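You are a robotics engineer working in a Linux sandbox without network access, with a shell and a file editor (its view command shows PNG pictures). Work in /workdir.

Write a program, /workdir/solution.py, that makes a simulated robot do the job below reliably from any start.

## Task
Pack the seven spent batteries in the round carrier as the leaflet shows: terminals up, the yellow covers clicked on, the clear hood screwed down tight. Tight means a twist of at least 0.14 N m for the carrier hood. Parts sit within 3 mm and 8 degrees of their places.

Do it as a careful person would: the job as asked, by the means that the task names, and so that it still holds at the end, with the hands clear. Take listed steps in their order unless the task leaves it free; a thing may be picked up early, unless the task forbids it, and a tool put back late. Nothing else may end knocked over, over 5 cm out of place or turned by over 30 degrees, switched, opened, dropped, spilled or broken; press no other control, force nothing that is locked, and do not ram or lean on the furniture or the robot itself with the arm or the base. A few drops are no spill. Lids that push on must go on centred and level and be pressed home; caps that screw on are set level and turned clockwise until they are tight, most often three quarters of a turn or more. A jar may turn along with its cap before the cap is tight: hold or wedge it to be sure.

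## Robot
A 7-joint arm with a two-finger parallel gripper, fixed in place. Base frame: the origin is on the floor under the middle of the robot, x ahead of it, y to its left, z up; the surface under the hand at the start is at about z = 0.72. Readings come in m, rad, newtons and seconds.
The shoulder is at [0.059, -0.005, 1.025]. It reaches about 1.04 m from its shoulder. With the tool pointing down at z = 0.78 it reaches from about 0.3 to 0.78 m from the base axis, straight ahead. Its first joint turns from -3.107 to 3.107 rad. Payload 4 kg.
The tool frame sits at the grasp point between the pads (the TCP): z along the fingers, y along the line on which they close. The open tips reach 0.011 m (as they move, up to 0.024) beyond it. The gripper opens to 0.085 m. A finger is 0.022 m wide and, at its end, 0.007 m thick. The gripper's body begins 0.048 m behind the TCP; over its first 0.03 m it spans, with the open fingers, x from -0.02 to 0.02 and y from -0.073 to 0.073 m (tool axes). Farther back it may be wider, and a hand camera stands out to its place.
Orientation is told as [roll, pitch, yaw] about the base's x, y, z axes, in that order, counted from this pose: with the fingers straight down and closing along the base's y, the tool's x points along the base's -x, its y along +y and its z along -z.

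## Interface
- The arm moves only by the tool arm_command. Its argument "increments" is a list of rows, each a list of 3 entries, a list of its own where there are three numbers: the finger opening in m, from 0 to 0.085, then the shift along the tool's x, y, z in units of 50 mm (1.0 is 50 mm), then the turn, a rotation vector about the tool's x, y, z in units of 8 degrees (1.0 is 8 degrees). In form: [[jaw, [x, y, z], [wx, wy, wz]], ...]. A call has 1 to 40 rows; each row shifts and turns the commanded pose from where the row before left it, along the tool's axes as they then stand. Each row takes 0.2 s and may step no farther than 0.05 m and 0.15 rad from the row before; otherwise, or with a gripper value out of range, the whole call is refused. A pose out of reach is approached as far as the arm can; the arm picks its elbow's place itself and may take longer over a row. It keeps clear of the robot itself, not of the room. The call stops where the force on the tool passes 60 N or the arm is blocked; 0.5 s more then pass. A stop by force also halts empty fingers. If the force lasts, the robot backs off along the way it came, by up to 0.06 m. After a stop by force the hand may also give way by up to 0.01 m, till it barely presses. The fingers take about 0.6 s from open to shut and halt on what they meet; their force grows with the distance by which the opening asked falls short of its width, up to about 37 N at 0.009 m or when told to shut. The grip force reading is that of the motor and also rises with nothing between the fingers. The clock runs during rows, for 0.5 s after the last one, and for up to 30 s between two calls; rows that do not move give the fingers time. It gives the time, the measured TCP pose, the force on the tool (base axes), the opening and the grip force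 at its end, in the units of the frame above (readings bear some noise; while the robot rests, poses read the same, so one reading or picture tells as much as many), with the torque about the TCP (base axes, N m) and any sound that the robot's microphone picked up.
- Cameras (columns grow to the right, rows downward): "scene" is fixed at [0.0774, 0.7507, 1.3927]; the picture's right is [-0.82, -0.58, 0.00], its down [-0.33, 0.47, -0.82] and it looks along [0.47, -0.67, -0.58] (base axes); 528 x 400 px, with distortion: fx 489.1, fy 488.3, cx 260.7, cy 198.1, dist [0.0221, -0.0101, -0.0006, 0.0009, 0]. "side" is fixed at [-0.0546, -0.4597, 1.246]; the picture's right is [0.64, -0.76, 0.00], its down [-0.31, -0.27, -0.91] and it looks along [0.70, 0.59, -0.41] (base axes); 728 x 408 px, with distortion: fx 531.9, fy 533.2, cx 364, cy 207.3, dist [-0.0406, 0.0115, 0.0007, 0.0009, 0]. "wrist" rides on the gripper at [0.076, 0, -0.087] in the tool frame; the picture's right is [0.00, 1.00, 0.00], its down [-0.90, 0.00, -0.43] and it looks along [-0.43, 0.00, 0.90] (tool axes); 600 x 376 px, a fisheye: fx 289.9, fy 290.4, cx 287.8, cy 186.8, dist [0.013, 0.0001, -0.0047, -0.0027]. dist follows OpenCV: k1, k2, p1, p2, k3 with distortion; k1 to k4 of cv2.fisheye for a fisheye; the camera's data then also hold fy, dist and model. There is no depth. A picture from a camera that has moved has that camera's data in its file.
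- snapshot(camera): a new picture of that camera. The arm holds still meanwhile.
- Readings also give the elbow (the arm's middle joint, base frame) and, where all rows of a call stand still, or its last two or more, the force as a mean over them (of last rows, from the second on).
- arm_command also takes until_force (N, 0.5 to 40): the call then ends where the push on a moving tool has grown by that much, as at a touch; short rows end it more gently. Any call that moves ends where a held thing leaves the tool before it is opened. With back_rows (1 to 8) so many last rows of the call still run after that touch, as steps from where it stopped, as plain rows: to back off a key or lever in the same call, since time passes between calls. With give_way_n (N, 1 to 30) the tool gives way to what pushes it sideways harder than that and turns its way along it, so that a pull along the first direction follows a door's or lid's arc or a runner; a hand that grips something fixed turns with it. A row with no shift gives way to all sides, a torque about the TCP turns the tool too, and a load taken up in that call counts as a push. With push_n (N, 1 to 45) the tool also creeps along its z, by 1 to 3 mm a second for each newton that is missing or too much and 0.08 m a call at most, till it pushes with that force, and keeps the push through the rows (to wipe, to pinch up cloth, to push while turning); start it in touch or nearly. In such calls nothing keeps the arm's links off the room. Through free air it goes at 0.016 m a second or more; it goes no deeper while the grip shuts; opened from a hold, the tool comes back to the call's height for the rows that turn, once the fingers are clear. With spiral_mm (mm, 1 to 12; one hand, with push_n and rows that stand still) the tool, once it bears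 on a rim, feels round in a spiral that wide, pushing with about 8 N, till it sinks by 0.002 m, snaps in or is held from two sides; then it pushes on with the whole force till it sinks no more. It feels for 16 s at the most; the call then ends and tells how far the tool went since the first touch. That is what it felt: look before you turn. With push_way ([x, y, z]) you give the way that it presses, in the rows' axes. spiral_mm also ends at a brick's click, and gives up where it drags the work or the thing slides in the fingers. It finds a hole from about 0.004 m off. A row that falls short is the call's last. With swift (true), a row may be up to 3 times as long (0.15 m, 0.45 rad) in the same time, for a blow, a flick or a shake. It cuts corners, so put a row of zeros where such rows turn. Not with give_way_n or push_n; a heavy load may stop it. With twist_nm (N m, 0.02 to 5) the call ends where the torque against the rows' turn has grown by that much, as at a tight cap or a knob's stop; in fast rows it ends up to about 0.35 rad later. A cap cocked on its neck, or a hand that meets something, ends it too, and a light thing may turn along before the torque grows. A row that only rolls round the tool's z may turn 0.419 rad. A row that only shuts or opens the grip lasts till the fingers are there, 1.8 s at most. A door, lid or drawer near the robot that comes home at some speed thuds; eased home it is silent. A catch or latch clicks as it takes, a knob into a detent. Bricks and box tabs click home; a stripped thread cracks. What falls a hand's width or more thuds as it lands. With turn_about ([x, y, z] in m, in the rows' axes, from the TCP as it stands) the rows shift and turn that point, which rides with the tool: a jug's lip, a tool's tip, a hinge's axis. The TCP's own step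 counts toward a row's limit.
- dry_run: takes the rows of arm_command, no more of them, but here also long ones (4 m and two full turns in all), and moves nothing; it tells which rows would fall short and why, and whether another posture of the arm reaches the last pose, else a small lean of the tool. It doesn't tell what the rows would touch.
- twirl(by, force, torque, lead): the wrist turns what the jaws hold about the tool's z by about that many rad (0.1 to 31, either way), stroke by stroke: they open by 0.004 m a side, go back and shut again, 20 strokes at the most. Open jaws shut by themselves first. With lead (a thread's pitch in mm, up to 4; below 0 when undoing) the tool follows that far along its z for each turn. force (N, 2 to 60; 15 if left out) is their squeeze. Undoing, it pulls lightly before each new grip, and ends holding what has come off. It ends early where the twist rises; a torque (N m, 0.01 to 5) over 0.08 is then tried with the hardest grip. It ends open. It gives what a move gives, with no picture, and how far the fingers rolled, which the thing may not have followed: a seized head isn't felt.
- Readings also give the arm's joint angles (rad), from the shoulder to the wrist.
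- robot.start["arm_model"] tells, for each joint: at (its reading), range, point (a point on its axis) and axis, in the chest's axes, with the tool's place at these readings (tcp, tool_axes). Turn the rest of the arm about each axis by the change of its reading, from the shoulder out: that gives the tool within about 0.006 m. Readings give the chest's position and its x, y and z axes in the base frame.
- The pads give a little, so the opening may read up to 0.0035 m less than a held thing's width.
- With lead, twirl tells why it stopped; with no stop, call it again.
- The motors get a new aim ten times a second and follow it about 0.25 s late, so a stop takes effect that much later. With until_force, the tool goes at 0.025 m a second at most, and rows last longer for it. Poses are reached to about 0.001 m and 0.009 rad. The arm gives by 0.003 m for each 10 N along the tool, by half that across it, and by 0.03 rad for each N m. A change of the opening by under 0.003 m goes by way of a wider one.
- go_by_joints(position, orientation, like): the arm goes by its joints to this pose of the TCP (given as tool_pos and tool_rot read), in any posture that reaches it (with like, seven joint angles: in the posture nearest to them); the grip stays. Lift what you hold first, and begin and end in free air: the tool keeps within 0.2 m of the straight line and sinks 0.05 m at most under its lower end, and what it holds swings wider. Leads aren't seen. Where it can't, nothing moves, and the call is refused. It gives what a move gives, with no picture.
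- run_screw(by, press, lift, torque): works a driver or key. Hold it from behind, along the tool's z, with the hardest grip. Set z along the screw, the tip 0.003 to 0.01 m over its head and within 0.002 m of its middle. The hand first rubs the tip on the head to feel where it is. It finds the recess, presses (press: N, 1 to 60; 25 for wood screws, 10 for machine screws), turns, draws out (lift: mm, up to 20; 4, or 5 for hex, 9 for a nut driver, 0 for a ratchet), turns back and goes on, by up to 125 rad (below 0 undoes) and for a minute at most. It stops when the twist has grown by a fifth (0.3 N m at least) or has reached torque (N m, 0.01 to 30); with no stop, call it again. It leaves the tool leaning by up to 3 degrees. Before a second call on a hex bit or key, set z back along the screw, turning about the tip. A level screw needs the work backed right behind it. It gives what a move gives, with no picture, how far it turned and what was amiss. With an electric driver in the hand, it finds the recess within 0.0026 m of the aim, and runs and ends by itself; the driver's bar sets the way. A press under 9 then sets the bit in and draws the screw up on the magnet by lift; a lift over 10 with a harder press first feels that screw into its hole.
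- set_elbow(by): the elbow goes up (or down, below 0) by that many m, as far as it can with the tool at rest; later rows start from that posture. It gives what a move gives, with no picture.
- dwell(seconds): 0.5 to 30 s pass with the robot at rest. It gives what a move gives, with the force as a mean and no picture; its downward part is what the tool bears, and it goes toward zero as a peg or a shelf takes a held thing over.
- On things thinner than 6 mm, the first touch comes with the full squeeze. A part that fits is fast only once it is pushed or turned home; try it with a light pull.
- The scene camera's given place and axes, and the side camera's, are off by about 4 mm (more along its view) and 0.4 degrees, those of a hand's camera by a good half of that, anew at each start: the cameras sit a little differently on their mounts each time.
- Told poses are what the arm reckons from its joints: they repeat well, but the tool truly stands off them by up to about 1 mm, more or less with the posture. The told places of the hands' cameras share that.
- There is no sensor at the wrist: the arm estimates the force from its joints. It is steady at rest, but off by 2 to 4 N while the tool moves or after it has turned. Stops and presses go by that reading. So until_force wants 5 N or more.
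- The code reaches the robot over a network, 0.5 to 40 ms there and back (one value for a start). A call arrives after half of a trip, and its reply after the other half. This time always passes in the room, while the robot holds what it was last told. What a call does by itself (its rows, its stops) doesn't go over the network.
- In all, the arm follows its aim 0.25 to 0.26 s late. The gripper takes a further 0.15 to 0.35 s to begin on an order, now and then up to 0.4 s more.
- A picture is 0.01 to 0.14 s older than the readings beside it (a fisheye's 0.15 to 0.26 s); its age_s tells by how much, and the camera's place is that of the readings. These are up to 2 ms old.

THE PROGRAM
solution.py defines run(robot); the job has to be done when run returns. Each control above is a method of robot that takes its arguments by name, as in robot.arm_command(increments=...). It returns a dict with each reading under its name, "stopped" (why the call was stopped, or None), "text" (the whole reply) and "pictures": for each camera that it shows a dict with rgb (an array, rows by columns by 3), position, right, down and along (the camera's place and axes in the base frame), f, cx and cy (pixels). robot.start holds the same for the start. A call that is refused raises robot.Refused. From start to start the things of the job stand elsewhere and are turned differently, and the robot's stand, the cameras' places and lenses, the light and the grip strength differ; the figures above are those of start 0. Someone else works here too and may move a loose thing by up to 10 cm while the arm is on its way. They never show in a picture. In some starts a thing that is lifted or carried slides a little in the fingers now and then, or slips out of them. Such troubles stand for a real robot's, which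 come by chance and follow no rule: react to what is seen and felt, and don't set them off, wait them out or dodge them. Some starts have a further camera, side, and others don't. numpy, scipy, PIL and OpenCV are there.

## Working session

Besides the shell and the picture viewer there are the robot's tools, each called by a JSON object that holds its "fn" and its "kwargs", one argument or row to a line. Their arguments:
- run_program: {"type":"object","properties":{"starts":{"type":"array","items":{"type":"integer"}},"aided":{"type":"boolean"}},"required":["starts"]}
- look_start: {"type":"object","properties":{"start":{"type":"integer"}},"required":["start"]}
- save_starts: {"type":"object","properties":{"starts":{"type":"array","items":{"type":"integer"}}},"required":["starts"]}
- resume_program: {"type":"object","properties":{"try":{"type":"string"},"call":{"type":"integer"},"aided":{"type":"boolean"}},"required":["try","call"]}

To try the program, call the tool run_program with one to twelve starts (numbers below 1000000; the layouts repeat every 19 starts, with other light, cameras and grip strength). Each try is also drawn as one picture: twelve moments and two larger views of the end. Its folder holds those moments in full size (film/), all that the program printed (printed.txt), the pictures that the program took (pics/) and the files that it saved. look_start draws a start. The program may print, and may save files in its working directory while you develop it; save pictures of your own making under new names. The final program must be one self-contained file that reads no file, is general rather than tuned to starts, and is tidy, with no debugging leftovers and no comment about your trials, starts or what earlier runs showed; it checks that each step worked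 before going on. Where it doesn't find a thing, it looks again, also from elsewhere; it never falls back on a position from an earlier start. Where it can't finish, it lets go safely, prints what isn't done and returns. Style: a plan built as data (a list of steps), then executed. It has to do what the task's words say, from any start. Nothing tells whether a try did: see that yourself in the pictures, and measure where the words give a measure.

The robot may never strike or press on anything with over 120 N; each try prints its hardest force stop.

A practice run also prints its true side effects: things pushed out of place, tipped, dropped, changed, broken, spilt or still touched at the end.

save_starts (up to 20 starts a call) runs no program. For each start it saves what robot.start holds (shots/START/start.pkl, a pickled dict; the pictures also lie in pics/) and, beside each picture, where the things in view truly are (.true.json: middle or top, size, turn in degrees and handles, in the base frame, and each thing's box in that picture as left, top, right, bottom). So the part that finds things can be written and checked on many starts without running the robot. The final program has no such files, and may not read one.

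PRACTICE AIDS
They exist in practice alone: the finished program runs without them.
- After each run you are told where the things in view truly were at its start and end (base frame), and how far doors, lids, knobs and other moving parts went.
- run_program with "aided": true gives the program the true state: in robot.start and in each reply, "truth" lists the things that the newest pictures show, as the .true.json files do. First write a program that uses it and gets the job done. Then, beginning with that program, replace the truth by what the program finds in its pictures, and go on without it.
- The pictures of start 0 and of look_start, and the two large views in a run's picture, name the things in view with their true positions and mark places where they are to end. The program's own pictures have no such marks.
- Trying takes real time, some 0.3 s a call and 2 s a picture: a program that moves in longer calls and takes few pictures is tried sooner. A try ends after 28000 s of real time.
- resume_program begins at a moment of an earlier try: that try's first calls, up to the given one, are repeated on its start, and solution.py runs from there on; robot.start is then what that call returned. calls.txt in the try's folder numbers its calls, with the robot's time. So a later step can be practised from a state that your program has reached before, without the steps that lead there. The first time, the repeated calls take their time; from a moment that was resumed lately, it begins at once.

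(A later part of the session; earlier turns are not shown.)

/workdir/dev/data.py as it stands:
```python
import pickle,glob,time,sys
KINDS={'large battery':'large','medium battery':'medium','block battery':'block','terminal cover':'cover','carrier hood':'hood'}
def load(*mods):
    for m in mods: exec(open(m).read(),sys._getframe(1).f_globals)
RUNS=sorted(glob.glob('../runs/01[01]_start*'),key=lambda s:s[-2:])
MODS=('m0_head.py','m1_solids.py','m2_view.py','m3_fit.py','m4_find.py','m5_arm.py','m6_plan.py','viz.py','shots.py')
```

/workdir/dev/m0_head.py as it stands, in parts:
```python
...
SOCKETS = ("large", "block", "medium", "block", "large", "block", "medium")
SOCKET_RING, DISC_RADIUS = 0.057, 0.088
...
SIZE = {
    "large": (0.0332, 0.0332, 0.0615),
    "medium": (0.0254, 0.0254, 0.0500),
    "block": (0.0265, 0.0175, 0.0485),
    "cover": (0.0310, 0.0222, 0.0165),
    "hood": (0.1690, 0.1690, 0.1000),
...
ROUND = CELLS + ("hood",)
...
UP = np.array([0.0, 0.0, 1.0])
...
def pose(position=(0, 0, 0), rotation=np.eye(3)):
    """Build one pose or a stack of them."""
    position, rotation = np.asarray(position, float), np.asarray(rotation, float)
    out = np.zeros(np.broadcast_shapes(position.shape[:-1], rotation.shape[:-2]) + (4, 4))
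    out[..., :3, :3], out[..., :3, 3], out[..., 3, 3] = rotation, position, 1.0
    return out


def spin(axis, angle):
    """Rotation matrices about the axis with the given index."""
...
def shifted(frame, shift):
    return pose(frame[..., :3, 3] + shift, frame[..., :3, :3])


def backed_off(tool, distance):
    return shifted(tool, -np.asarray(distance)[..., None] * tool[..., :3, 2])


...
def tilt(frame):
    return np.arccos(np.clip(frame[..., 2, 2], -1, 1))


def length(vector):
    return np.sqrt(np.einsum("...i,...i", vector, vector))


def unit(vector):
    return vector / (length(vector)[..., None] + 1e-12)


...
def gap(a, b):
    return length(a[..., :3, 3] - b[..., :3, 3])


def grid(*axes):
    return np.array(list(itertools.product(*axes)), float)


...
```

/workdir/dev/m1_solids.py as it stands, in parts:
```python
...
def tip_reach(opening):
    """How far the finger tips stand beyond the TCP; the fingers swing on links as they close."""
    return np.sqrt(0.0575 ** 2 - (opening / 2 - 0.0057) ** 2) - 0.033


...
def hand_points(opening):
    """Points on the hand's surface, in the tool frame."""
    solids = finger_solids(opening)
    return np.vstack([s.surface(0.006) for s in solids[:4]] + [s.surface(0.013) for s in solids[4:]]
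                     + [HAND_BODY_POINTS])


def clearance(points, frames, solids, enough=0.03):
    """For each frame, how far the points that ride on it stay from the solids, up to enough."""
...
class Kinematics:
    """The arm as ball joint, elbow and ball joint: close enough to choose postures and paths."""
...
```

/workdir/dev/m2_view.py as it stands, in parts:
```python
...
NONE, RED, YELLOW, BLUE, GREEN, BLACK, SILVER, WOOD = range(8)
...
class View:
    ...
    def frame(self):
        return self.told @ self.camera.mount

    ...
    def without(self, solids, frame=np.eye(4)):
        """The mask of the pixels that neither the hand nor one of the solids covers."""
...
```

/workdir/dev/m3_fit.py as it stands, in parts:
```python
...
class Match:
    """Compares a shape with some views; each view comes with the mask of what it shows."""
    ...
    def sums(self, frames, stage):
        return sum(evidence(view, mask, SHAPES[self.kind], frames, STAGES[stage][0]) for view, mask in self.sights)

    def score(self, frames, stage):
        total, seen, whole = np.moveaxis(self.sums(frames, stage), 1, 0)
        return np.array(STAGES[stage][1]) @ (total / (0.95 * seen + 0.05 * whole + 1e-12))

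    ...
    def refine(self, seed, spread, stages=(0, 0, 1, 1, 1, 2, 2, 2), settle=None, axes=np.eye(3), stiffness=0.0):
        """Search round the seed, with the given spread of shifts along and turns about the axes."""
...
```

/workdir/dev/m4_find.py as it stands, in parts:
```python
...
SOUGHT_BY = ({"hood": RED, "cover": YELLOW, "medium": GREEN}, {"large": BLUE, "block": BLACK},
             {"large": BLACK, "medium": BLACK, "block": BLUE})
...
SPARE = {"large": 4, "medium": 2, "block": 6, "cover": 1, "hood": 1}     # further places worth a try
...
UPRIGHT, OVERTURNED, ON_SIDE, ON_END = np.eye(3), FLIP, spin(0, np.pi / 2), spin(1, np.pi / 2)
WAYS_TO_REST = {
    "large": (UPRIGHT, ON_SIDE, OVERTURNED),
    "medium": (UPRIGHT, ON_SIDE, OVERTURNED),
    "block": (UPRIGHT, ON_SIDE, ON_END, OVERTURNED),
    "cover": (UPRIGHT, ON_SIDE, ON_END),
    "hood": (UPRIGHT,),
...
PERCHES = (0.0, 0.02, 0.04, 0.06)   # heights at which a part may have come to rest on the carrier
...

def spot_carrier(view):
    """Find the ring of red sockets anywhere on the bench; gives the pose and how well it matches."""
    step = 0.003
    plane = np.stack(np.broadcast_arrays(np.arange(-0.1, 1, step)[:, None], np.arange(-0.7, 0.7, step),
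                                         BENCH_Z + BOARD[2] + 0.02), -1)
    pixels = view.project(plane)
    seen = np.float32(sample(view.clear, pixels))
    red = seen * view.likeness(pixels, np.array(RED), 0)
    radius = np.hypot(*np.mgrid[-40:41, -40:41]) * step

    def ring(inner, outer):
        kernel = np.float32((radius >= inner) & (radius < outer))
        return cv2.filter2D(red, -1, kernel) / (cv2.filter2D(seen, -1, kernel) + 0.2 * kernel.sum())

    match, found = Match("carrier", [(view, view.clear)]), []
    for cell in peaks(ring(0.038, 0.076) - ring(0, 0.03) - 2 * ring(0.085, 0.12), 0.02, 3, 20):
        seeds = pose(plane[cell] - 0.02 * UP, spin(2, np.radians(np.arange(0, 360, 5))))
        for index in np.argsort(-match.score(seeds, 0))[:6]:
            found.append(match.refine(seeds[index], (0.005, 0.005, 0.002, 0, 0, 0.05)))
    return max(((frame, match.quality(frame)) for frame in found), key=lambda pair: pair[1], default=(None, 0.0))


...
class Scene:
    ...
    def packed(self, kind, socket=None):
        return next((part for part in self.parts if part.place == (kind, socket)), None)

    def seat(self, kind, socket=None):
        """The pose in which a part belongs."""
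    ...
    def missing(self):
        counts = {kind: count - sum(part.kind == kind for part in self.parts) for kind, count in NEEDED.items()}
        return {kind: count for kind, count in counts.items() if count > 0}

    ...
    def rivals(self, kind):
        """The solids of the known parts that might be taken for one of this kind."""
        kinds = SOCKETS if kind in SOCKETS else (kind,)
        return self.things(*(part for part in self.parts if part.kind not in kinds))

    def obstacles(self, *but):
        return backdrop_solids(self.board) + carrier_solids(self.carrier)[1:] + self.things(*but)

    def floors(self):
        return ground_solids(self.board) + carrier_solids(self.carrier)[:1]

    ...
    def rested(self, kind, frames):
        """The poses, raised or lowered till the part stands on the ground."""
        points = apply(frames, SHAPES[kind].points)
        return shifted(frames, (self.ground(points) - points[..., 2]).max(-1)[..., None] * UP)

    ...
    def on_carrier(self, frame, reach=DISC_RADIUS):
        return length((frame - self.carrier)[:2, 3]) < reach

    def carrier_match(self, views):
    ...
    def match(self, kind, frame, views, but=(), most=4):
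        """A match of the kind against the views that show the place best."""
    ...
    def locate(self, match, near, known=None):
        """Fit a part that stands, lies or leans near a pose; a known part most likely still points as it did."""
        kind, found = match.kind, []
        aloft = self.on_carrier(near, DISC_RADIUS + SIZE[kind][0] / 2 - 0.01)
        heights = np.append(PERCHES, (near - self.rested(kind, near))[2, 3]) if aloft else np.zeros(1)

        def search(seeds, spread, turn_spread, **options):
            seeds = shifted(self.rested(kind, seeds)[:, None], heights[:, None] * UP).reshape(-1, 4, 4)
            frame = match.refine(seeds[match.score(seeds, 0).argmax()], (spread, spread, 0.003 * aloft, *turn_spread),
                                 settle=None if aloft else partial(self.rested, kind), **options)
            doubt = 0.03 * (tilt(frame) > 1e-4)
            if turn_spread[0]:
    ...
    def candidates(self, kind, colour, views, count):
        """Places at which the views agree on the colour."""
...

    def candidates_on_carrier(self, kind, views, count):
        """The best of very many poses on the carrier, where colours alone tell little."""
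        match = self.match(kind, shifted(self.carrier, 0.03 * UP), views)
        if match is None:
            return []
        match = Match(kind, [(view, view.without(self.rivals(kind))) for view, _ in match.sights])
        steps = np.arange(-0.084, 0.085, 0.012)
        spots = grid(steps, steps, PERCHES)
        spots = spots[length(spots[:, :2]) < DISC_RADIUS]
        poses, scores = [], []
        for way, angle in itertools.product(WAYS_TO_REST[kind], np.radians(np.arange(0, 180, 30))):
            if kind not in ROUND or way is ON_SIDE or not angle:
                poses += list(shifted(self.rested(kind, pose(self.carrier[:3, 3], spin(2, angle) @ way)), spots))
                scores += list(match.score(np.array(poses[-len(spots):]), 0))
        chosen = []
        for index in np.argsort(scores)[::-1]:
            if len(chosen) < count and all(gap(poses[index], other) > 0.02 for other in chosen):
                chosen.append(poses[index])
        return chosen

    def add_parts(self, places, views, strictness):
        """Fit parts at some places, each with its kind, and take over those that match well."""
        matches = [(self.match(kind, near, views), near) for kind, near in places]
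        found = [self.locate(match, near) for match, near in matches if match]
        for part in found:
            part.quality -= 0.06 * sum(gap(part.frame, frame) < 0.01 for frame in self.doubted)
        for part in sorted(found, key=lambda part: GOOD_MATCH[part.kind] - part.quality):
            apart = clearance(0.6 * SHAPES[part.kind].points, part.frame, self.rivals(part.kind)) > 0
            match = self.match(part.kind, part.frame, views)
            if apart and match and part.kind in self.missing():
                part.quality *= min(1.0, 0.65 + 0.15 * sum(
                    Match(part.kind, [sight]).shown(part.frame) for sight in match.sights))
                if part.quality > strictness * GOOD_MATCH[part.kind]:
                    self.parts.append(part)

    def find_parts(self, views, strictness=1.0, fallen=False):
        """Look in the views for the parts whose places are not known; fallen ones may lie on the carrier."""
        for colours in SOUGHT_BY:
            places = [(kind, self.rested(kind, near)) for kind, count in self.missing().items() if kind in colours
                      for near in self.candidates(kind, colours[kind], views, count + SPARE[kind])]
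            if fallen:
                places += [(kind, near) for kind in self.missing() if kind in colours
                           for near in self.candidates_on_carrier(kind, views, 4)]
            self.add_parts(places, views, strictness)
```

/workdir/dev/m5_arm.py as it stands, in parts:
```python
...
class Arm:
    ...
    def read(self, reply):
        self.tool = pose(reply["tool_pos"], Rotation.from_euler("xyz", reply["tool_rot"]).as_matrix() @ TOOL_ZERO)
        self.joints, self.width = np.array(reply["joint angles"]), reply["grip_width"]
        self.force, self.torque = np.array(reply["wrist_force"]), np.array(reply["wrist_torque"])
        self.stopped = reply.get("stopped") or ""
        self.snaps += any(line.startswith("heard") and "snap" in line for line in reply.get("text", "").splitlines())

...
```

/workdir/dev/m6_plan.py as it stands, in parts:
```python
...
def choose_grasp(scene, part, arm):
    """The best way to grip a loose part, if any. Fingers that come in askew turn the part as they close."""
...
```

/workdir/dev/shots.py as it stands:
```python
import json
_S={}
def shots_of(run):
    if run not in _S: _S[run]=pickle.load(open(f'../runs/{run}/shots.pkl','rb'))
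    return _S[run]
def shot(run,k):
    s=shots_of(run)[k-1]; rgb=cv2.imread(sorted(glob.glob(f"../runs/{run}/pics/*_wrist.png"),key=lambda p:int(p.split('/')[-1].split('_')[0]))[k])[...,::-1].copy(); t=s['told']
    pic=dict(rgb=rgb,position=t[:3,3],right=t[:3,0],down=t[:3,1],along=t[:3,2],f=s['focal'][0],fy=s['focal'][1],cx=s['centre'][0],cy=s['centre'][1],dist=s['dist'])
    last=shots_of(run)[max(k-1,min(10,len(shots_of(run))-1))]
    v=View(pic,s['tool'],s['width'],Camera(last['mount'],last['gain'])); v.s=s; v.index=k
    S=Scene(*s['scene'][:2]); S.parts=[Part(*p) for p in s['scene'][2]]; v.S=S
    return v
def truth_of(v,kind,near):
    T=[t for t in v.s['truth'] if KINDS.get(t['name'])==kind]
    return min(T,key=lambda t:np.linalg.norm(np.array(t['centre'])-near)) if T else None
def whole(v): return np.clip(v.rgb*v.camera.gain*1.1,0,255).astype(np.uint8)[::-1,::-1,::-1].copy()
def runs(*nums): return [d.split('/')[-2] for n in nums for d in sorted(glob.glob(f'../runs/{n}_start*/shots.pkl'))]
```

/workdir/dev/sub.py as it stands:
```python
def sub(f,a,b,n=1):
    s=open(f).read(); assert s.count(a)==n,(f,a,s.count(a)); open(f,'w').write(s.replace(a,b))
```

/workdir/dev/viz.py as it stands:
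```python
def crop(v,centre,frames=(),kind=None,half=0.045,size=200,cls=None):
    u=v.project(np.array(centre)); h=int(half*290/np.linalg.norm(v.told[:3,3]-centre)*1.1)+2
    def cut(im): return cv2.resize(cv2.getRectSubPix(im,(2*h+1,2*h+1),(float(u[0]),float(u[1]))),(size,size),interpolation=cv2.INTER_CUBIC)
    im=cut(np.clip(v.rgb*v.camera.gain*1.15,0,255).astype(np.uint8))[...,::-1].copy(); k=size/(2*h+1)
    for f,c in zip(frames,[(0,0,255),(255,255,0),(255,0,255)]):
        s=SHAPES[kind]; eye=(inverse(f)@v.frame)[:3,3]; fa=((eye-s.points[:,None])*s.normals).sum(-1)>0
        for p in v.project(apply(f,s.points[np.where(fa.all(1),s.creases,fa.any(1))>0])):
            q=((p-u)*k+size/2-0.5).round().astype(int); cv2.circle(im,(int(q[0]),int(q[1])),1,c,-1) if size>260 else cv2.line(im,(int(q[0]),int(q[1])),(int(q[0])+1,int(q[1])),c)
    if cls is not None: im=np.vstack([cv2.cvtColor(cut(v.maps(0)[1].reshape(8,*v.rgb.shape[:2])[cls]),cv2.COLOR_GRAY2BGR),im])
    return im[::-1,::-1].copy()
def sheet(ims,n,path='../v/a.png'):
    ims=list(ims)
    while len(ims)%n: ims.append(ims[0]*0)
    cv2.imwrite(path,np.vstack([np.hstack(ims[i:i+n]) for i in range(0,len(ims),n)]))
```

```bash
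cd /workdir/dev; for s in 68 62 20 0 45; do echo "=== $s"; grep -v "carrier pic.* True\|seated.*True\|arm_\|PACK\|picked\|lowered short=-\?[01]\.\|hold pic.*pitch -\?[01]\.\|sharpen.*True.*tilt 0/0\|put_down\|missing {}" ../runs/016_start$s/log.txt | awk '/DROP|TROUBLE/{f=1} f' | cut -c1-130 | grep -v "slipped out" | head -27; done
```

```text
=== 68
[253#128] TROUBLE the fingers did not close on the medium
[255#129] SEARCH {'medium': 1} [[0.529, -0.25, 0.745]]
[273#137]     medium [ 0.443 -0.225  0.745] q=0.79 tilt 0 err(0.3 0.2 0.2) tilt 0/0
[288#146] DROP medium 0.035
[294#151] SEARCH {'medium': 1} [[0.545, 0.061, 0.889]]
[311#159]     medium [ 0.601 -0.045  0.742] q=0.68 tilt 90 err(-0.4 -0.1 -0.1) tilt 90/90
[326#162]  sharpen pic34 medium True [ 0.601 -0.045  0.742] moved (0.0 0.3 0.0) q=0.72 tilt 90 err(-0.4 0.3 -0.1) tilt 90/90
[348#174]   lowered short=-2.1 lateral (0.2 -0.3)
[352#178]  sharpen pic36 medium True [ 0.603 -0.138  0.742] moved (7.7 -7.6 -0.1) q=0.62 tilt 90 err(10.7 -6.1 -0.1) tilt 90/90
[380#187]   hold pic37 (-1.3 -0.4 -0.2) pitch -3.6 q=0.54 err(0.0 0.6 10.7) tilt 4/175
[385#191]   lowered short=10.7 lateral (0.1 0.0)
[392#196]  sharpen pic38 medium True [ 0.572 -0.114  0.754] moved (-2.6 -4.4 -0.1) q=0.57 tilt 0 err(-2.7 -3.4 0.2) tilt 0/180
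[401#202]   hold pic39 (3.9 0.6 0.8) pitch 154.8 q=0.79 err(0.3 -0.4 -0.6) tilt 178/179
[401#202] TROUBLE the medium does not sit well in the fingers
[426#215]  sharpen pic41 medium True [0.575 0.272 0.752] moved (-0.7 2.1 -0.0) q=0.71 tilt 180 err(-1.1 1.1 -1.8) tilt 180/180
[441#223]   hold pic42 (-0.3 -0.2 -2.0) pitch -2.6 q=0.75 err(0.8 0.1 -1.1) tilt 93/90
[458#233]  sharpen pic43 medium True [0.395 0.29  0.733] moved (-0.3 0.0 -0.0) q=0.60 tilt 90 err(0.4 0.2 -0.1) tilt 90/89
[465#238] REFUSED go_by_joints it found no way there; nothing moved [ 0.29  0.47 -0.03  2.03 -0.67  0.89 -0.86] [ 1.12  0.7  -0.  
[558#293] DROP block 0.035
[565#298] SEARCH {'block': 1} [[0.518, 0.16, 0.887]]
[581#306]     block [0.537 0.149 0.749] q=0.69 tilt 90 err(-0.2 -0.2 0.6) tilt 90/90 dyaw 0
[618#322] TROUBLE the hand cannot get at the block
[622#323] SEARCH {'block': 1} [[0.537, 0.149, 0.749]]
[642#333]     block [0.537 0.149 0.748] q=0.61 tilt 90 err(-0.1 0.0 0.3) tilt 90/90 dyaw -0
[642#333] TROUBLE the hand cannot get at the block
[658#334] SEARCH {'block': 1} [[0.537, 0.149, 0.748]]
[674#342]     block [0.536 0.148 0.75 ] q=0.54 tilt 94 err(-1.1 -0.7 2.0) tilt 94/90 dyaw 1
=== 62
[178#96] DROP block 0.006
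[184#101] SEARCH {'block': 1} [[0.617, 0.167, 0.857]]
[205#110] find 3 views; missing {'block': 1}
[250#121]     block [0.619 0.166 0.78 ] q=0.54 tilt 5 err(1.8 -2.4 -1.3) tilt 5/0 dyaw -2
[341#165] DROP block 0.035
[348#170] SEARCH {'block': 1} [[0.6, 0.095, 0.887]]
[363#178]     block [0.542 0.185 0.804] q=0.48 tilt 174 err(7.3 30.1 40.8) tilt 174/0 dyaw -87
[385#181]  sharpen pic43 block True [0.544 0.177 0.745] moved (1.9 -8.4 -58.5) q=0.55 tilt 86 err(9.2 21.6 -17.7) tilt 86/0 dyaw 1
[385#181] TROUBLE the hand cannot get at the block
[389#182] TROUBLE the hand cannot get at the block
[392#183] SEARCH {'block': 1} [[0.544, 0.177, 0.745]]
[408#191] find 3 views; missing {'block': 1}
[451#202]     block [0.426 0.517 0.728] q=0.50 tilt 90 err(-109.2 361.8 -34.8) tilt 90/0 dyaw 26
[477#205]  sharpen pic52 block False [0.426 0.517 0.728] moved (0.0 0.0 0.0) q=0.09 tilt 90 err(-109.2 361.8 -34.8) tilt 90/0 dyaw
[477#205] TROUBLE the block is no longer where it was seen
[480#206] SEARCH {'block': 1} [[0.426, 0.517, 0.728]]
[503#216] find 3 views; missing {'block': 1}
[529#227] find 8 views; missing {'block': 1}
[593#241] find 14 views; missing {'block': 1}
[627#251]     block [0.64  0.164 0.748] q=0.44 tilt 145 err(17.9 -11.5 -15.1) tilt 145/0 dyaw -1
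[627#251] TROUBLE the hand cannot get at the block
[653#254] cpu 199 MB 507
=== 20
[178#95] DROP medium 0.0
[186#100] SEARCH {'medium': 1} [[0.621, 0.035, 0.856]]
[202#108]     medium [0.622 0.035 0.763] q=0.59 tilt 6 err(1.3 0.1 -1.4) tilt 6/0
[211#110]  sharpen pic26 medium True [0.623 0.036 0.763] moved (0.8 0.4 0.2) q=0.70 tilt 7 err(2.1 0.5 -1.1) tilt 7/0
[279#152]   hold pic33 (0.0 -0.3 0.1) pitch -2.3 q=0.75 err(0.2 0.4 -0.4) tilt 2/1 dyaw -1
[286#156]   lowered short=2.5 lateral (-0.0 0.3)
[336#187] DROP cover 0.012
[343#192] SEARCH {'cover': 1} [[0.632, 0.134, 0.871]]
[364#201]     cover [0.688 0.166 0.737] q=0.73 tilt 180 err(-0.2 1.0 -0.2) tilt 180/180 dyaw 1
[383#209]   hold pic44 (-0.6 0.0 1.5) pitch -5.2 q=0.88 err(0.8 1.4 -1.9) tilt 5/0 dyaw 0
[401#220]  sharpen pic46 cover True [ 0.472 -0.163  0.734] moved (-1.0 0.1 0.1) q=0.86 tilt 20 err(-0.0 0.4 0.4) tilt 20/22 dyaw 1
[407#224] REFUSED go_by_joints it found no way there; nothing moved [-0.11  0.61  0.4   2.25  1.46 -0.26 -1.92] [ 0.22  0.52 -0.  
[439#239]  sharpen pic49 cover True [0.688 0.166 0.738] moved (0.3 0.1 0.9) q=0.84 tilt 177 err(0.0 1.1 0.7) tilt 177/180 dyaw 2
[454#247]   hold pic50 (2.7 0.4 -0.1) pitch 6.6 q=0.88 err(1.0 -0.5 1.1) tilt 83/87 dyaw -15
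[459#251]   lowered short=3.2 lateral (0.7 -0.6)
[465#255]  sharpen pic51 cover True [ 0.524 -0.059  0.744] moved (-1.5 0.3 -0.1) q=0.83 tilt 90 err(0.5 0.7 -1.0) tilt 90/90 dyaw 
[479#265]   lowered short=-2.6 lateral (-0.1 -0.8)
[490#271]  sharpen pic53 cover True [ 0.544 -0.079  0.744] moved (-1.4 0.6 -0.0) q=0.88 tilt 90 err(0.9 0.7 -1.0) tilt 90/90 dyaw 
[525#293]   hold pic56 (0.9 0.2 2.1) pitch -2.4 q=0.85 err(0.5 0.2 -2.4) tilt 2/0 dyaw -0
[527#294] DROP cover 0.006
[533#299] SEARCH {'cover': 1} [[0.574, 0.032, 0.836]]
[550#307]     cover [0.569 0.097 0.75 ] q=0.83 tilt 171 err(0.7 1.6 3.2) tilt 171/180 dyaw 2
[550#307] TROUBLE the hand cannot get at the cover
[562#308] SEARCH {'cover': 1} [[0.569, 0.097, 0.75]]
[578#316]     cover [0.568 0.097 0.748] q=0.74 tilt 180 err(0.2 1.5 1.3) tilt 180/180 dyaw 1
[578#316] TROUBLE the hand cannot get at the cover
[588#317] SEARCH {'cover': 1} [[0.568, 0.097, 0.748]]
=== 0
[74#29] DROP large 0.006
[81#34] SEARCH {'large': 1} [[0.687, 0.178, 0.864]]
[97#42]     large [0.755 0.209 0.754] q=0.56 tilt 152 err(0.8 0.2 -2.9) tilt 152/149
[138#61]  sharpen pic18 large True [0.754 0.209 0.754] moved (-0.8 -0.3 -0.3) q=0.64 tilt 150 err(0.1 -0.1 -3.1) tilt 150/149
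[151#67]   hold pic19 (2.0 -0.7 1.5) pitch 3.7 q=0.48 err(0.6 2.4 -3.2) tilt 94/88
[161#74] REFUSED go_by_joints it found no way there; nothing moved [-0.46  1.   -0.11  1.32 -0.71  1.3  -0.8 ] [ 0.43  0.91 -0.   
[168#77]  sharpen pic20 large True [0.596 0.036 0.745] moved (-0.2 -3.3 -0.0) q=0.81 tilt 90 err(0.8 -1.3 0.2) tilt 90/90
[190#84]   hold pic21 (0.9 -0.3 6.3) pitch 3.9 q=0.79 err(4.0 -2.6 -0.3) tilt 4/1
[194#88]   lowered short=25.0 lateral (-0.2 0.6)
[215#99] SEARCH {'large': 1} [[0.595, -0.0, 0.79]]
[232#107] find 3 views; missing {'large': 1}
[256#118]     large [ 0.592 -0.001  0.759] q=0.45 tilt 0 err(0.4 -1.3 -0.6) tilt 0/0
[287#131]   lowered short=14.8 lateral (0.4 0.3)
[431#210] SEARCH {'block': 1} [[0.622, 0.124, 0.837]]
[446#218]     block [0.604 0.029 0.753] q=0.65 tilt 0 err(0.3 -0.5 -0.3) tilt 0/0 dyaw 0
[513#256]  sharpen pic56 cover True [ 0.524 -0.079  0.735] moved (-1.4 0.0 -0.3) q=0.85 tilt 23 err(-0.4 -0.9 -0.2) tilt 23/24 dya
[523#262]   hold pic57 (0.7 0.1 0.3) pitch 3.9 q=0.81 err(0.2 -0.2 -0.9) tilt 4/2 dyaw 0
[540#274]  sharpen pic59 cover True [ 0.526 -0.138  0.732] moved (-0.8 -0.2 0.2) q=0.91 tilt 25 err(0.1 -1.1 0.1) tilt 25/26 dyaw 
[554#284]   lowered short=10.5 lateral (0.7 -0.0)
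[580#298] DROP hood 0.035
[587#303] SEARCH {'hood': 1} [[0.669, 0.176, 0.954]]
[608#312]   carrier pic64 False moved (0.0 0.0 0.0) q=0.27 shown=0.28 err(-0.4 0.6 -0.7) tilt 0/0 dyaw 0
[624#320] find_carrier False [0.636 0.18  0.728] 0 0.22
[634#326] find_carrier False [0.636 0.18  0.728] 0 0.41
[634#326] TROUBLE the carrier is not to be seen
[642#327] SEARCH {'hood': 1} [[0.669, 0.176, 0.954]]
[659#335]   carrier pic73 False moved (0.0 0.0 0.0) q=0.27 shown=0.28 err(-0.4 0.6 -0.7) tilt 0/0 dyaw 0
=== 45
[70#28] SEARCH {'large': 1} [[0.634, -0.114, 0.79]]
[87#36] find 3 views; missing {'large': 1}
[117#47]     large [ 0.634 -0.115  0.759] q=0.52 tilt 0 err(-1.0 0.4 -0.7) tilt 0/0
[192#85] SEARCH {'large': 1} [[0.583, 0.106, 0.844]]
[208#93]     large [ 0.607 -0.002  0.759] q=0.58 tilt 0 err(-0.3 0.2 -0.7) tilt 0/0
[262#118]   hold pic32 (-1.0 -0.1 1.2) pitch -2.0 q=0.62 err(-1.3 1.0 -1.7) tilt 2/0
[347#170]   hold pic41 (0.7 -0.1 3.2) pitch -2.6 q=0.77 err(-1.0 -0.7 -0.2) tilt 2/0 dyaw 0
[405#208]   lowered short=9.0 lateral (-0.7 0.4)
[456#241]   hold pic53 (-1.5 0.3 -0.4) pitch -3.6 q=0.90 err(-0.9 -0.4 -0.7) tilt 4/0 dyaw -0
[485#260] DROP hood 0.035
[492#265] SEARCH {'hood': 1} [[0.61, 0.155, 0.954]]
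[513#274]   carrier pic57 False moved (0.0 0.0 0.0) q=0.32 shown=0.29 err(-1.7 0.8 -0.9) tilt 0/0 dyaw 0
[529#282] find_carrier False [0.634 0.131 0.728] 0 0.28
[540#288] find_carrier False [0.634 0.131 0.728] 0 0.36
[540#288] TROUBLE the carrier is not to be seen
[546#289] SEARCH {'hood': 1} [[0.61, 0.155, 0.954]]
[564#297]   carrier pic66 False moved (0.0 0.0 0.0) q=0.32 shown=0.29 err(-1.7 0.8 -0.9) tilt 0/0 dyaw 0
[580#305] find_carrier False [0.634 0.131 0.728] 0 0.28
[590#311] find_carrier False [0.634 0.131 0.728] 0 0.35
[590#311] TROUBLE the carrier is not to be seen
[597#312] SEARCH {'hood': 1} [[0.61, 0.155, 0.954]]
[614#320]   carrier pic75 False moved (0.0 0.0 0.0) q=0.33 shown=0.29 err(-1.7 0.8 -0.9) tilt 0/0 dyaw 0
[630#328] find_carrier False [0.634 0.131 0.728] 0 0.29
[641#334] find_carrier False [0.634 0.131 0.728] 0 0.35
[641#334] TROUBLE the carrier is not to be seen
[648#335] SEARCH {'hood': 1} [[0.61, 0.155, 0.954]]
[665#343]   carrier pic84 False moved (0.0 0.0 0.0) q=0.32 shown=0.29 err(-1.7 0.8 -0.9) tilt 0/0 dyaw 0
```

```bash
cd /workdir/dev; export OMP_NUM_THREADS=1; cat > t28.py <<'E'
from data import *
load(*MODS)
ims=[]
for run,k,kind,c in [('016_start68',36,'medium',(.593,-.132,.742)),('016_start68',37,'medium',None),('016_start68',38,'medium',(.575,-.111,.754)),('016_start68',39,'medium',None),('016_start68',41,'medium',(.575,.272,.754)),
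   ('016_start19',21,'large',None),('016_start19',22,'large',(.645,.02,.76)),('016_start19',23,'large',None)]+[('016_start45',k,'large',(.634,-.115,.76)) for k in (11,12,13)]+[('016_start0',k,'large',(.592,0,.76)) for k in (25,)]:
    v=shot(run,k); c=np.array(c) if c else (v.tool@v.s['held'][1])[:3,3]
    ims.append(crop(v,c,[],kind,half=.055,size=280))
sheet(ims,4)
for run,ks in (('016_start45',(11,12,13)),):
    vs=[shot(run,k) for k in ks]; S=vs[0].S; print(S.missing(),[v.s['by'] for v in vs])
    print([n[:3,3].round(3) for n in S.candidates('large',BLUE,vs,5)],[n[:3,3].round(3) for n in S.candidates('large',BLACK,vs,5)])
    f=S.rested('large',pose((.634,-.115,.76))); m=S.match('large',f,vs); p=S.locate(m,f); print(p.frame[:3,3],p.quality,len(m.sights)); s=m.sums(p.frame[None],1)[:,:,0]; print(s[:,0]/s[:,1])
E
python t28.py
```

```text
{'large': 1} ['look_at', 'look_at', 'look_at']
[array([ 0.469, -0.033,  0.73 ]), array([ 0.469, -0.165,  0.73 ]), array([ 0.757, -0.213,  0.73 ]), array([ 0.469, -0.137,  0.73 ])] [array([ 0.621, -0.193,  0.73 ]), array([ 0.469, -0.033,  0.73 ]), array([ 0.921, -0.345,  0.73 ]), array([ 0.753, -0.213,  0.73 ]), array([ 0.593, -0.245,  0.73 ])]
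[ 0.63370133 -0.11453192  0.75933846] 0.5105275876074855 3
[0.55048179 0.23291715 0.66827542]
```

View /workdir/v/a.png

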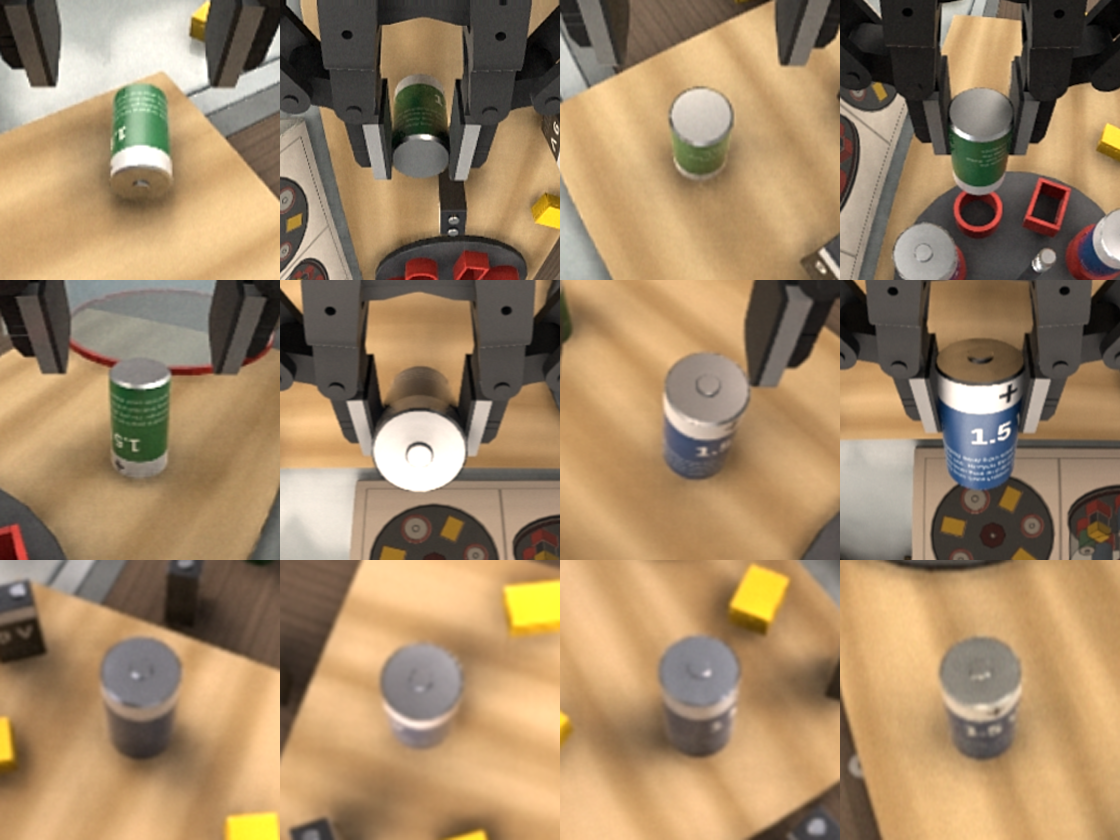

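```bash
cd /workdir/dev; export OMP_NUM_THREADS=1 OPENBLAS_NUM_THREADS=1; cat > cases.py <<'E'
# every first search after a slip: run, pictures, kind, lost place, truth
import re
def drop_cases(*nums):
    out=[]
    for run in runs(*nums):
        L=open(f'../runs/{run}/log.txt').read().split('\n'); SH=shots_of(run)
        for i,l in enumerate(L):
            m=re.search(r'#(\d+)\] TROUBLE the (\w+) slipped',l)
            s=next((x for x in L[i:i+4] if 'SEARCH' in x),None)
            if not m or not s: continue
            ks=[k for k,x in enumerate(SH,1) if x['n']>int(m.group(1))][:3]; kind=m.group(2)
            lost=np.array(eval(s[s.index('[['):])[-1]); known=[p[1][:3,3]-.041*(kind=='hood')*p[1][:3,2] for p in SH[ks[0]-1]['scene'][2] if p[0]==kind]
            T=[t for k in ks for t in SH[k-1]['truth'] if KINDS.get(t['name'])==kind and all(np.linalg.norm(t['centre']-q)>.008 for q in known)]
            out.append((run,ks,kind,lost,min(T,key=lambda t:np.linalg.norm((t['centre']-lost)[:2])) if T else None))
    return out
E
cat > t32.py <<'E'
from data import *
load(*MODS,'cases.py')
ims=[]
for run,ks,kind,lost,t in drop_cases('016'):
    if t is None: print(run,ks,kind,'not in view'); continue
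    vs=[shot(run,k) for k in ks]; S=vs[0].S; c=np.array(t['centre'])
    for v in vs: v.camera=vs[0].camera
    if not S.on_carrier(pose(c),.11) or kind!='block': continue
    best=None
    for way in (UPRIGHT,ON_SIDE,ON_END):
        near=pose(c,spin(2,np.radians(t['yaw']))@way); m=S.match(kind,near,vs); p=S.locate(m,near)
        if best is None or p.quality>best.quality: best=p
    s=m.sums(best.frame[None],1)[:,:,0]
    print(run,ks,kind,c,t['tilt'],'q',round(best.quality,2),((best.frame[:3,3]-c)*1000).round(),round(np.degrees(tilt(best.frame))),(s[:,0]/s[:,1]).round(2))
    ims+=[crop(v,c,[best.frame],kind,half=.06,size=250) for v in vs]
sheet(ims,6)
E
python t32.py
```

```text
016_start1 [29, 30, 31] block [0.527 0.103 0.776] 20 q 0.59 [ 1. -0. -1.] 19 [0.74 0.31 0.61]
016_start1 [43, 44, 45] block [0.534 0.105 0.763] 0 q 0.54 [ 1. -0. -0.] 0 [0.61 0.29 0.58]
016_start1 [51, 52, 53] block [0.534 0.105 0.763] 0 q 0.55 [ 1. -1.  0.] 0 [0.65 0.22 0.58]
016_start41 [31, 32, 33] block [0.622 0.216 0.778] 24 q 0.62 [-0.  1. -0.] 23 [0.7  0.39 0.75]
016_start62 [24, 25, 26] block [0.617 0.168 0.781] 0 q 0.63 [ 0. -1. -1.] 0 [0.72 0.31 0.71]
016_start62 [40, 41, 42] block [0.582 0.106 0.754] 90 q 0.61 [-0. -0.  1.] 90 [0.67 0.35 0.89]
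016_start68 [53, 54, 55] block [0.537 0.149 0.748] 90 q 0.7 [-0. -0.  1.] 90 [0.79 0.38 0.93]
```

View /workdir/v/a.png

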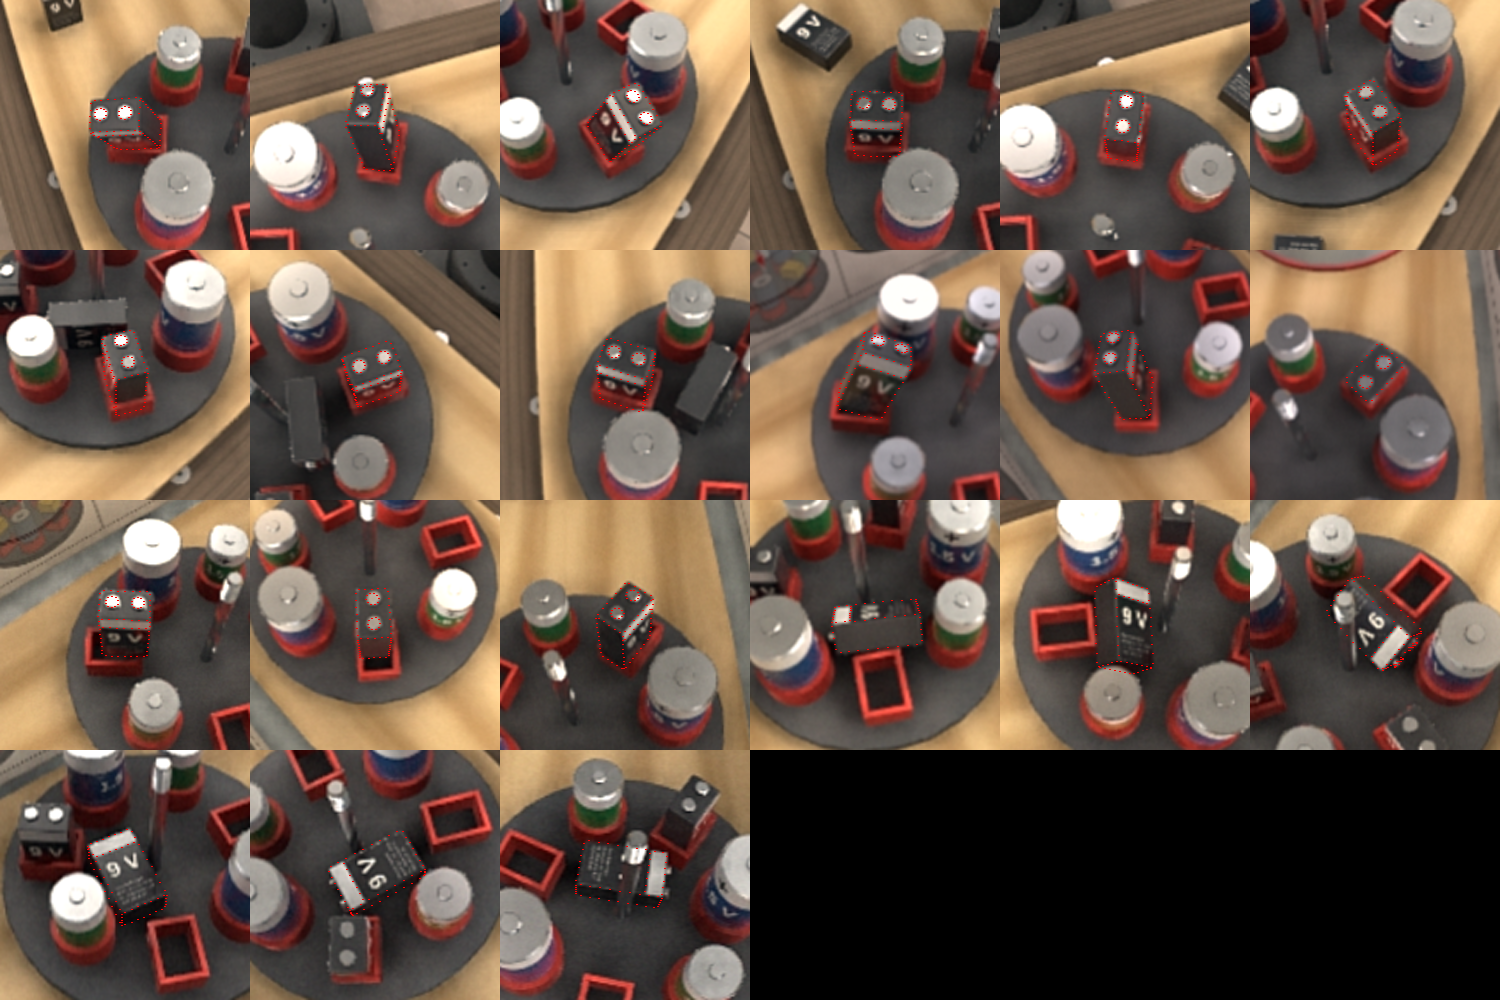

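```bash
cd /workdir/dev; export OMP_NUM_THREADS=1 OPENBLAS_NUM_THREADS=1; cp m4_find.py m4_find.bak; cp m7_job.py m7_job.bak; cat > e6.py <<'E'
from sub import sub
f='m4_find.py'
s=open(f).read(); i=s.index("    def candidates_on_carrier("); j=s.index("    def add_parts(")
s=s[:i]+'''    def candidates_round(self, kind, centre, views):
        """The best of very many poses round a place, and the free seats there: for where colours tell little."""
        match = self.match(kind, pose(np.append(centre[:2], self.board[2, 3] + 0.03)), views, self.parts)
        if match is None:
            return []
        match = Match(kind, [(view, view.without(self.rivals(kind))) for view, _ in match.sights])
        spots = grid(*[np.arange(-0.096, 0.1, 0.012)] * 2, [0])
        spots = centre + spots[length(spots) < 0.1]
        stacks = []
        for way, angle in itertools.product(WAYS_TO_REST[kind], np.radians(np.arange(0, 360, 30))):
            if kind not in ROUND or way is ON_SIDE or not angle:
                low = self.rested(kind, pose(spots, spin(2, angle) @ way))
                stacks += [low] + [shifted(low[self.aloft(kind, low)], height * UP) for height in PERCHES[1:]]
        scores = np.concatenate([match.score(stack, 0) for stack in stacks if len(stack)])
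        seeds = distinct(np.concatenate(stacks)[np.argsort(-scores)], 25, 0.013)
        seats = [self.seat(kind, socket) for socket, fits in enumerate(SOCKETS)
                 if fits == kind and not self.packed(kind, socket)]
        seeds += [shifted(seat, rise * UP) for seat in seats for rise in (0, 0.014, 0.018)
                  if self.on_carrier(pose(centre), 2 * DISC_RADIUS)]
        frames = [match.refine(seed, (0.004, 0.004, 0.003, 0.2, 0.2, 0.15), (0, 0, 1, 1, 1)) for seed in seeds]
        return distinct(sorted(frames, key=match.quality, reverse=True), 3, 0.02)

'''+s[j:]
i=s.index("    def find_parts(")
s=s[:i]+'''    def find_parts(self, views, strictness=1.0, centre=None):
        """Look in the views for the parts whose places are not known, and most closely round the centre."""
        for colours in SOUGHT_BY:
            places = [(kind, self.rested(kind, near)) for kind, count in self.missing().items() if kind in colours
                      for near in self.candidates(kind, colours[kind], views, count + SPARE[kind])]
            if centre is not None:
                places += [(kind, near) for kind in self.missing() if kind in colours
                           for near in self.candidates_round(kind, centre, views)]
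            self.add_parts(places, views, strictness)
'''
open(f,'w').write(s)
sub(f,'''def spot_carrier(view):''','''def distinct(frames, count, spacing):
    """The first so many poses that lie apart from each other."""
    frames, chosen = np.array(frames), []
    while len(frames) and len(chosen) < count:
        chosen.append(frames[0])
        frames = frames[gap(frames, frames[0]) > spacing]
    return chosen


def spot_carrier(view):''')
sub(f,'''        return length((frame - self.carrier)[:2, 3]) < reach
''','''        return length((frame - self.carrier)[..., :2, 3]) < reach

    def aloft(self, kind, frame):
        """Whether a part in this pose may rest on the carrier or on what is packed into it."""
        return self.on_carrier(frame, DISC_RADIUS + SIZE[kind][0] / 2 - 0.01)
''')
sub(f,"aloft = self.on_carrier(near, DISC_RADIUS + SIZE[kind][0] / 2 - 0.01)","aloft = self.aloft(kind, near)")
E
python e6.py; cat > t33.py <<'E'
from data import *
load(*MODS,'cases.py')
class A: kinematics=Kinematics(pickle.load(open(glob.glob('../shots/*/start.pkl')[0],'rb'))); joints=np.array([0,.7,0,1.3,0,1.1,0])
C=drop_cases('014','015','016')
for run,ks,kind,lost,t in C[int(sys.argv[1])::2]:
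    vs=[shot(run,k) for k in ks]; S=vs[0].S
    for v in vs: v.camera=vs[0].camera
    if sum(S.missing().values())!=1: continue
    t0=time.time(); S.find_parts(vs,.85,lost); p=S.parts[-1]
    if S.missing(): print(run,ks[0],kind,'MISSING',t and (t['centre'],t['tilt']),lost,round(time.time()-t0)); continue
    c=p.frame[:3,3]-.041*(kind=='hood')*p.frame[:3,2]; e=np.linalg.norm(c-t['centre'])*1000 if t else 999; g=choose_grasp(S,p,A)
    print(run,ks[0],kind,'ok' if e<4 and abs(np.degrees(tilt(p.frame))-t['tilt'])<12 else 'WRONG',round(e),round(np.degrees(tilt(p.frame))),t and t['tilt'],'q',round(p.quality,2),'r',round(length((c-S.carrier[:3,3])[:2]),3),'cost',round(g.cost,1),round(time.time()-t0),'s',flush=True)
E
python t33.py 0 > o0 2>&1 & python t33.py 1 > o1 2>&1; wait; sort o0 o1
```

```text
014_start42 17 medium ok 1 0 0 q 0.6 r 0.257 cost 0.0 6 s
014_start42 32 block ok 1 0 0 q 0.68 r 0.267 cost 0.0 10 s
014_start42 39 block ok 0 0 0 q 0.66 r 0.268 cost 0.0 11 s
014_start44 19 medium ok 2 0 0 q 0.51 r 0.174 cost 0.0 8 s
014_start44 30 medium MISSING ([0.628, -0.151, 0.754], 0) [0.663 0.007 0.832] 12
014_start45 41 cover ok 1 0 0 q 0.78 r 0.123 cost 0.2 6 s
014_start46 19 medium ok 1 0 0 q 0.57 r 0.201 cost 0.1 5 s
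014_start46 39 block ok 1 0 0 q 0.72 r 0.347 cost 0.1 9 s
014_start47 25 block ok 1 0 0 q 0.67 r 0.27 cost 0.1 11 s
014_start47 44 cover MISSING ([0.314, -0.004, 0.008], 180) [0.505 0.075 0.792] 5
014_start50 26 medium ok 1 168 167 q 0.79 r 0.017 cost 13.5 11 s
014_start51 11 large ok 1 0 0 q 0.56 r 0.176 cost 0.0 11 s
014_start51 27 block ok 1 0 0 q 0.73 r 0.168 cost 0.2 17 s
014_start52 29 block ok 1 90 90 q 0.69 r 0.31 cost 8.1 9 s
014_start52 43 block ok 1 86 90 q 0.61 r 0.305 cost 5.5 10 s
015_start67 21 medium ok 0 0 0 q 0.73 r 0.37 cost 0.1 7 s
015_start67 31 block WRONG 276 119 90 q 0.44 r 0.211 cost 6.6 11 s
015_start74 45 cover ok 1 37 39 q 0.87 r 0.058 cost 5.3 7 s
016_start0 12 large ok 3 152 149 q 0.56 r 0.123 cost 9.1 11 s
016_start0 23 large ok 2 0 0 q 0.47 r 0.186 cost 0.0 7 s
016_start0 47 block ok 1 0 0 q 0.65 r 0.152 cost 0.2 13 s
016_start0 64 hood ok 0 26 26 q 0.77 r 0.038 cost 1.8 9 s
016_start1 29 block ok 1 19 20 q 0.59 r 0.062 cost 1.5 13 s
016_start1 43 block WRONG 94 90 0 q 0.75 r 0.132 cost 5.7 14 s
016_start1 51 block ok 1 0 0 q 0.55 r 0.058 cost 2.4 16 s
016_start19 12 large ok 1 90 90 q 0.61 r 0.141 cost 7.5 12 s
016_start20 23 medium ok 2 6 0 q 0.6 r 0.058 cost 0.2 8 s
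016_start20 40 cover ok 1 180 180 q 0.73 r 0.133 cost 7.8 5 s
016_start20 57 cover WRONG 2 0 180 q 0.78 r 0.024 cost inf 11 s
016_start41 23 medium ok 1 0 0 q 0.7 r 0.052 cost 0.7 10 s
016_start41 31 block ok 1 23 24 q 0.62 r 0.051 cost 5.6 15 s
016_start45 11 large ok 2 0 0 q 0.51 r 0.244 cost 0.0 9 s
016_start45 25 large ok 1 0 0 q 0.58 r 0.135 cost 0.0 13 s
016_start45 57 hood ok 1 28 28 q 0.79 r 0.06 cost 0.4 8 s
016_start62 24 block ok 1 0 0 q 0.63 r 0.05 cost 1.6 15 s
016_start62 40 block ok 1 90 90 q 0.6 r 0.024 cost inf 13 s
016_start68 31 medium ok 0 90 90 q 0.68 r 0.187 cost 7.0 7 s
016_start68 53 block ok 1 90 90 q 0.7 r 0.019 cost inf 17 s
```

```bash
cd /workdir/dev; export OMP_NUM_THREADS=1 OPENBLAS_NUM_THREADS=1; cat > t34.py <<'E'
from data import *
load(*MODS,'cases.py')
from scipy.optimize import minimize
for run,ks,kind,lost in (('016_start20',(57,58,59),'cover',(.568,.095,.8)),('016_start62',(40,41,42),'block',(.58,.1,.8)),('016_start68',(53,54,55),'block',(.537,.149,.8))):
    vs=[shot(run,k) for k in ks]; S=vs[0].S; S.find_parts(vs,.85,np.array(lost)); p=S.parts[-1]
    obs=S.obstacles(p); fl=S.floors(); half=np.array(SIZE[kind])/2
    print(run,kind,p.frame[:3,3].round(3),p.frame[2,:3].round(2))
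    for ax in range(3):
        y=p.frame[:3,ax]
        if abs(y[2])>.5: continue
        w=2*half[ax]; op=round(w+.005,3); best=[]
        z0=unit(-UP+y*y[2]); x0=np.cross(y,z0); R0=np.column_stack([x0,y,z0])
        top=np.abs(p.frame[:3,:3].T@z0)@half; ext=np.abs(p.frame[:3,:3].T@x0)@half
        for pitch,dx,bite,flip in grid(np.radians(np.arange(-60,61,7.5)),np.linspace(-ext,ext,9),[.003,.006],[0,1]):
            R=R0@spin(1,pitch)@spin(2,np.pi*flip); tip=p.frame[:3,3]+x0*dx-z0*(top-bite)
            t=pose(tip-R[:,2]*tip_reach(w),R)
            c=min(clearance(hand_points(op),backed_off(t,np.array([0,.015,.035])),obs).min(),clearance(hand_points(op),t,fl))
            best.append((round(float(c)*1000,1),round(np.degrees(pitch)),round(dx*1000),bite))
        print('  axis',ax,'width',w,sorted(best)[::-1][:4])
E
python t34.py
```

```text
016_start20 cover [0.568 0.096 0.749] [0. 0. 1.]
  axis 0 width 0.031 [(-0.7, -15, 8, np.float64(0.003)), (-0.7, -15, 8, np.float64(0.003)), (-1.3, -15, 11, np.float64(0.003)), (-1.3, -15, 11, np.float64(0.003))]
  axis 1 width 0.0222 [(-1.9, -22, 15, np.float64(0.003)), (-1.9, -22, 15, np.float64(0.003)), (-2.1, -45, 15, np.float64(0.003)), (-2.2, -60, 15, np.float64(0.003))]
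016_start62 block [0.582 0.106 0.754] [-0.64 -0.77  0.01]
  axis 2 width 0.0485 [(-1.4, 0, -12, np.float64(0.006)), (-1.4, 0, -12, np.float64(0.006)), (-1.4, 0, -12, np.float64(0.003)), (-1.4, 0, -12, np.float64(0.003))]
016_start68 block [0.537 0.149 0.749] [0. 1. 0.]
  axis 0 width 0.0265 [(-3.7, 0, -6, np.float64(0.003)), (-3.7, 0, -6, np.float64(0.003)), (-4.1, 7, 18, np.float64(0.003)), (-4.1, 7, 18, np.float64(0.003))]
  axis 2 width 0.0485 [(-2.6, 7, -13, np.float64(0.003)), (-2.6, 7, -13, np.float64(0.003)), (-2.6, -7, 0, np.float64(0.003)), (-2.6, -7, 0, np.float64(0.003))]
```

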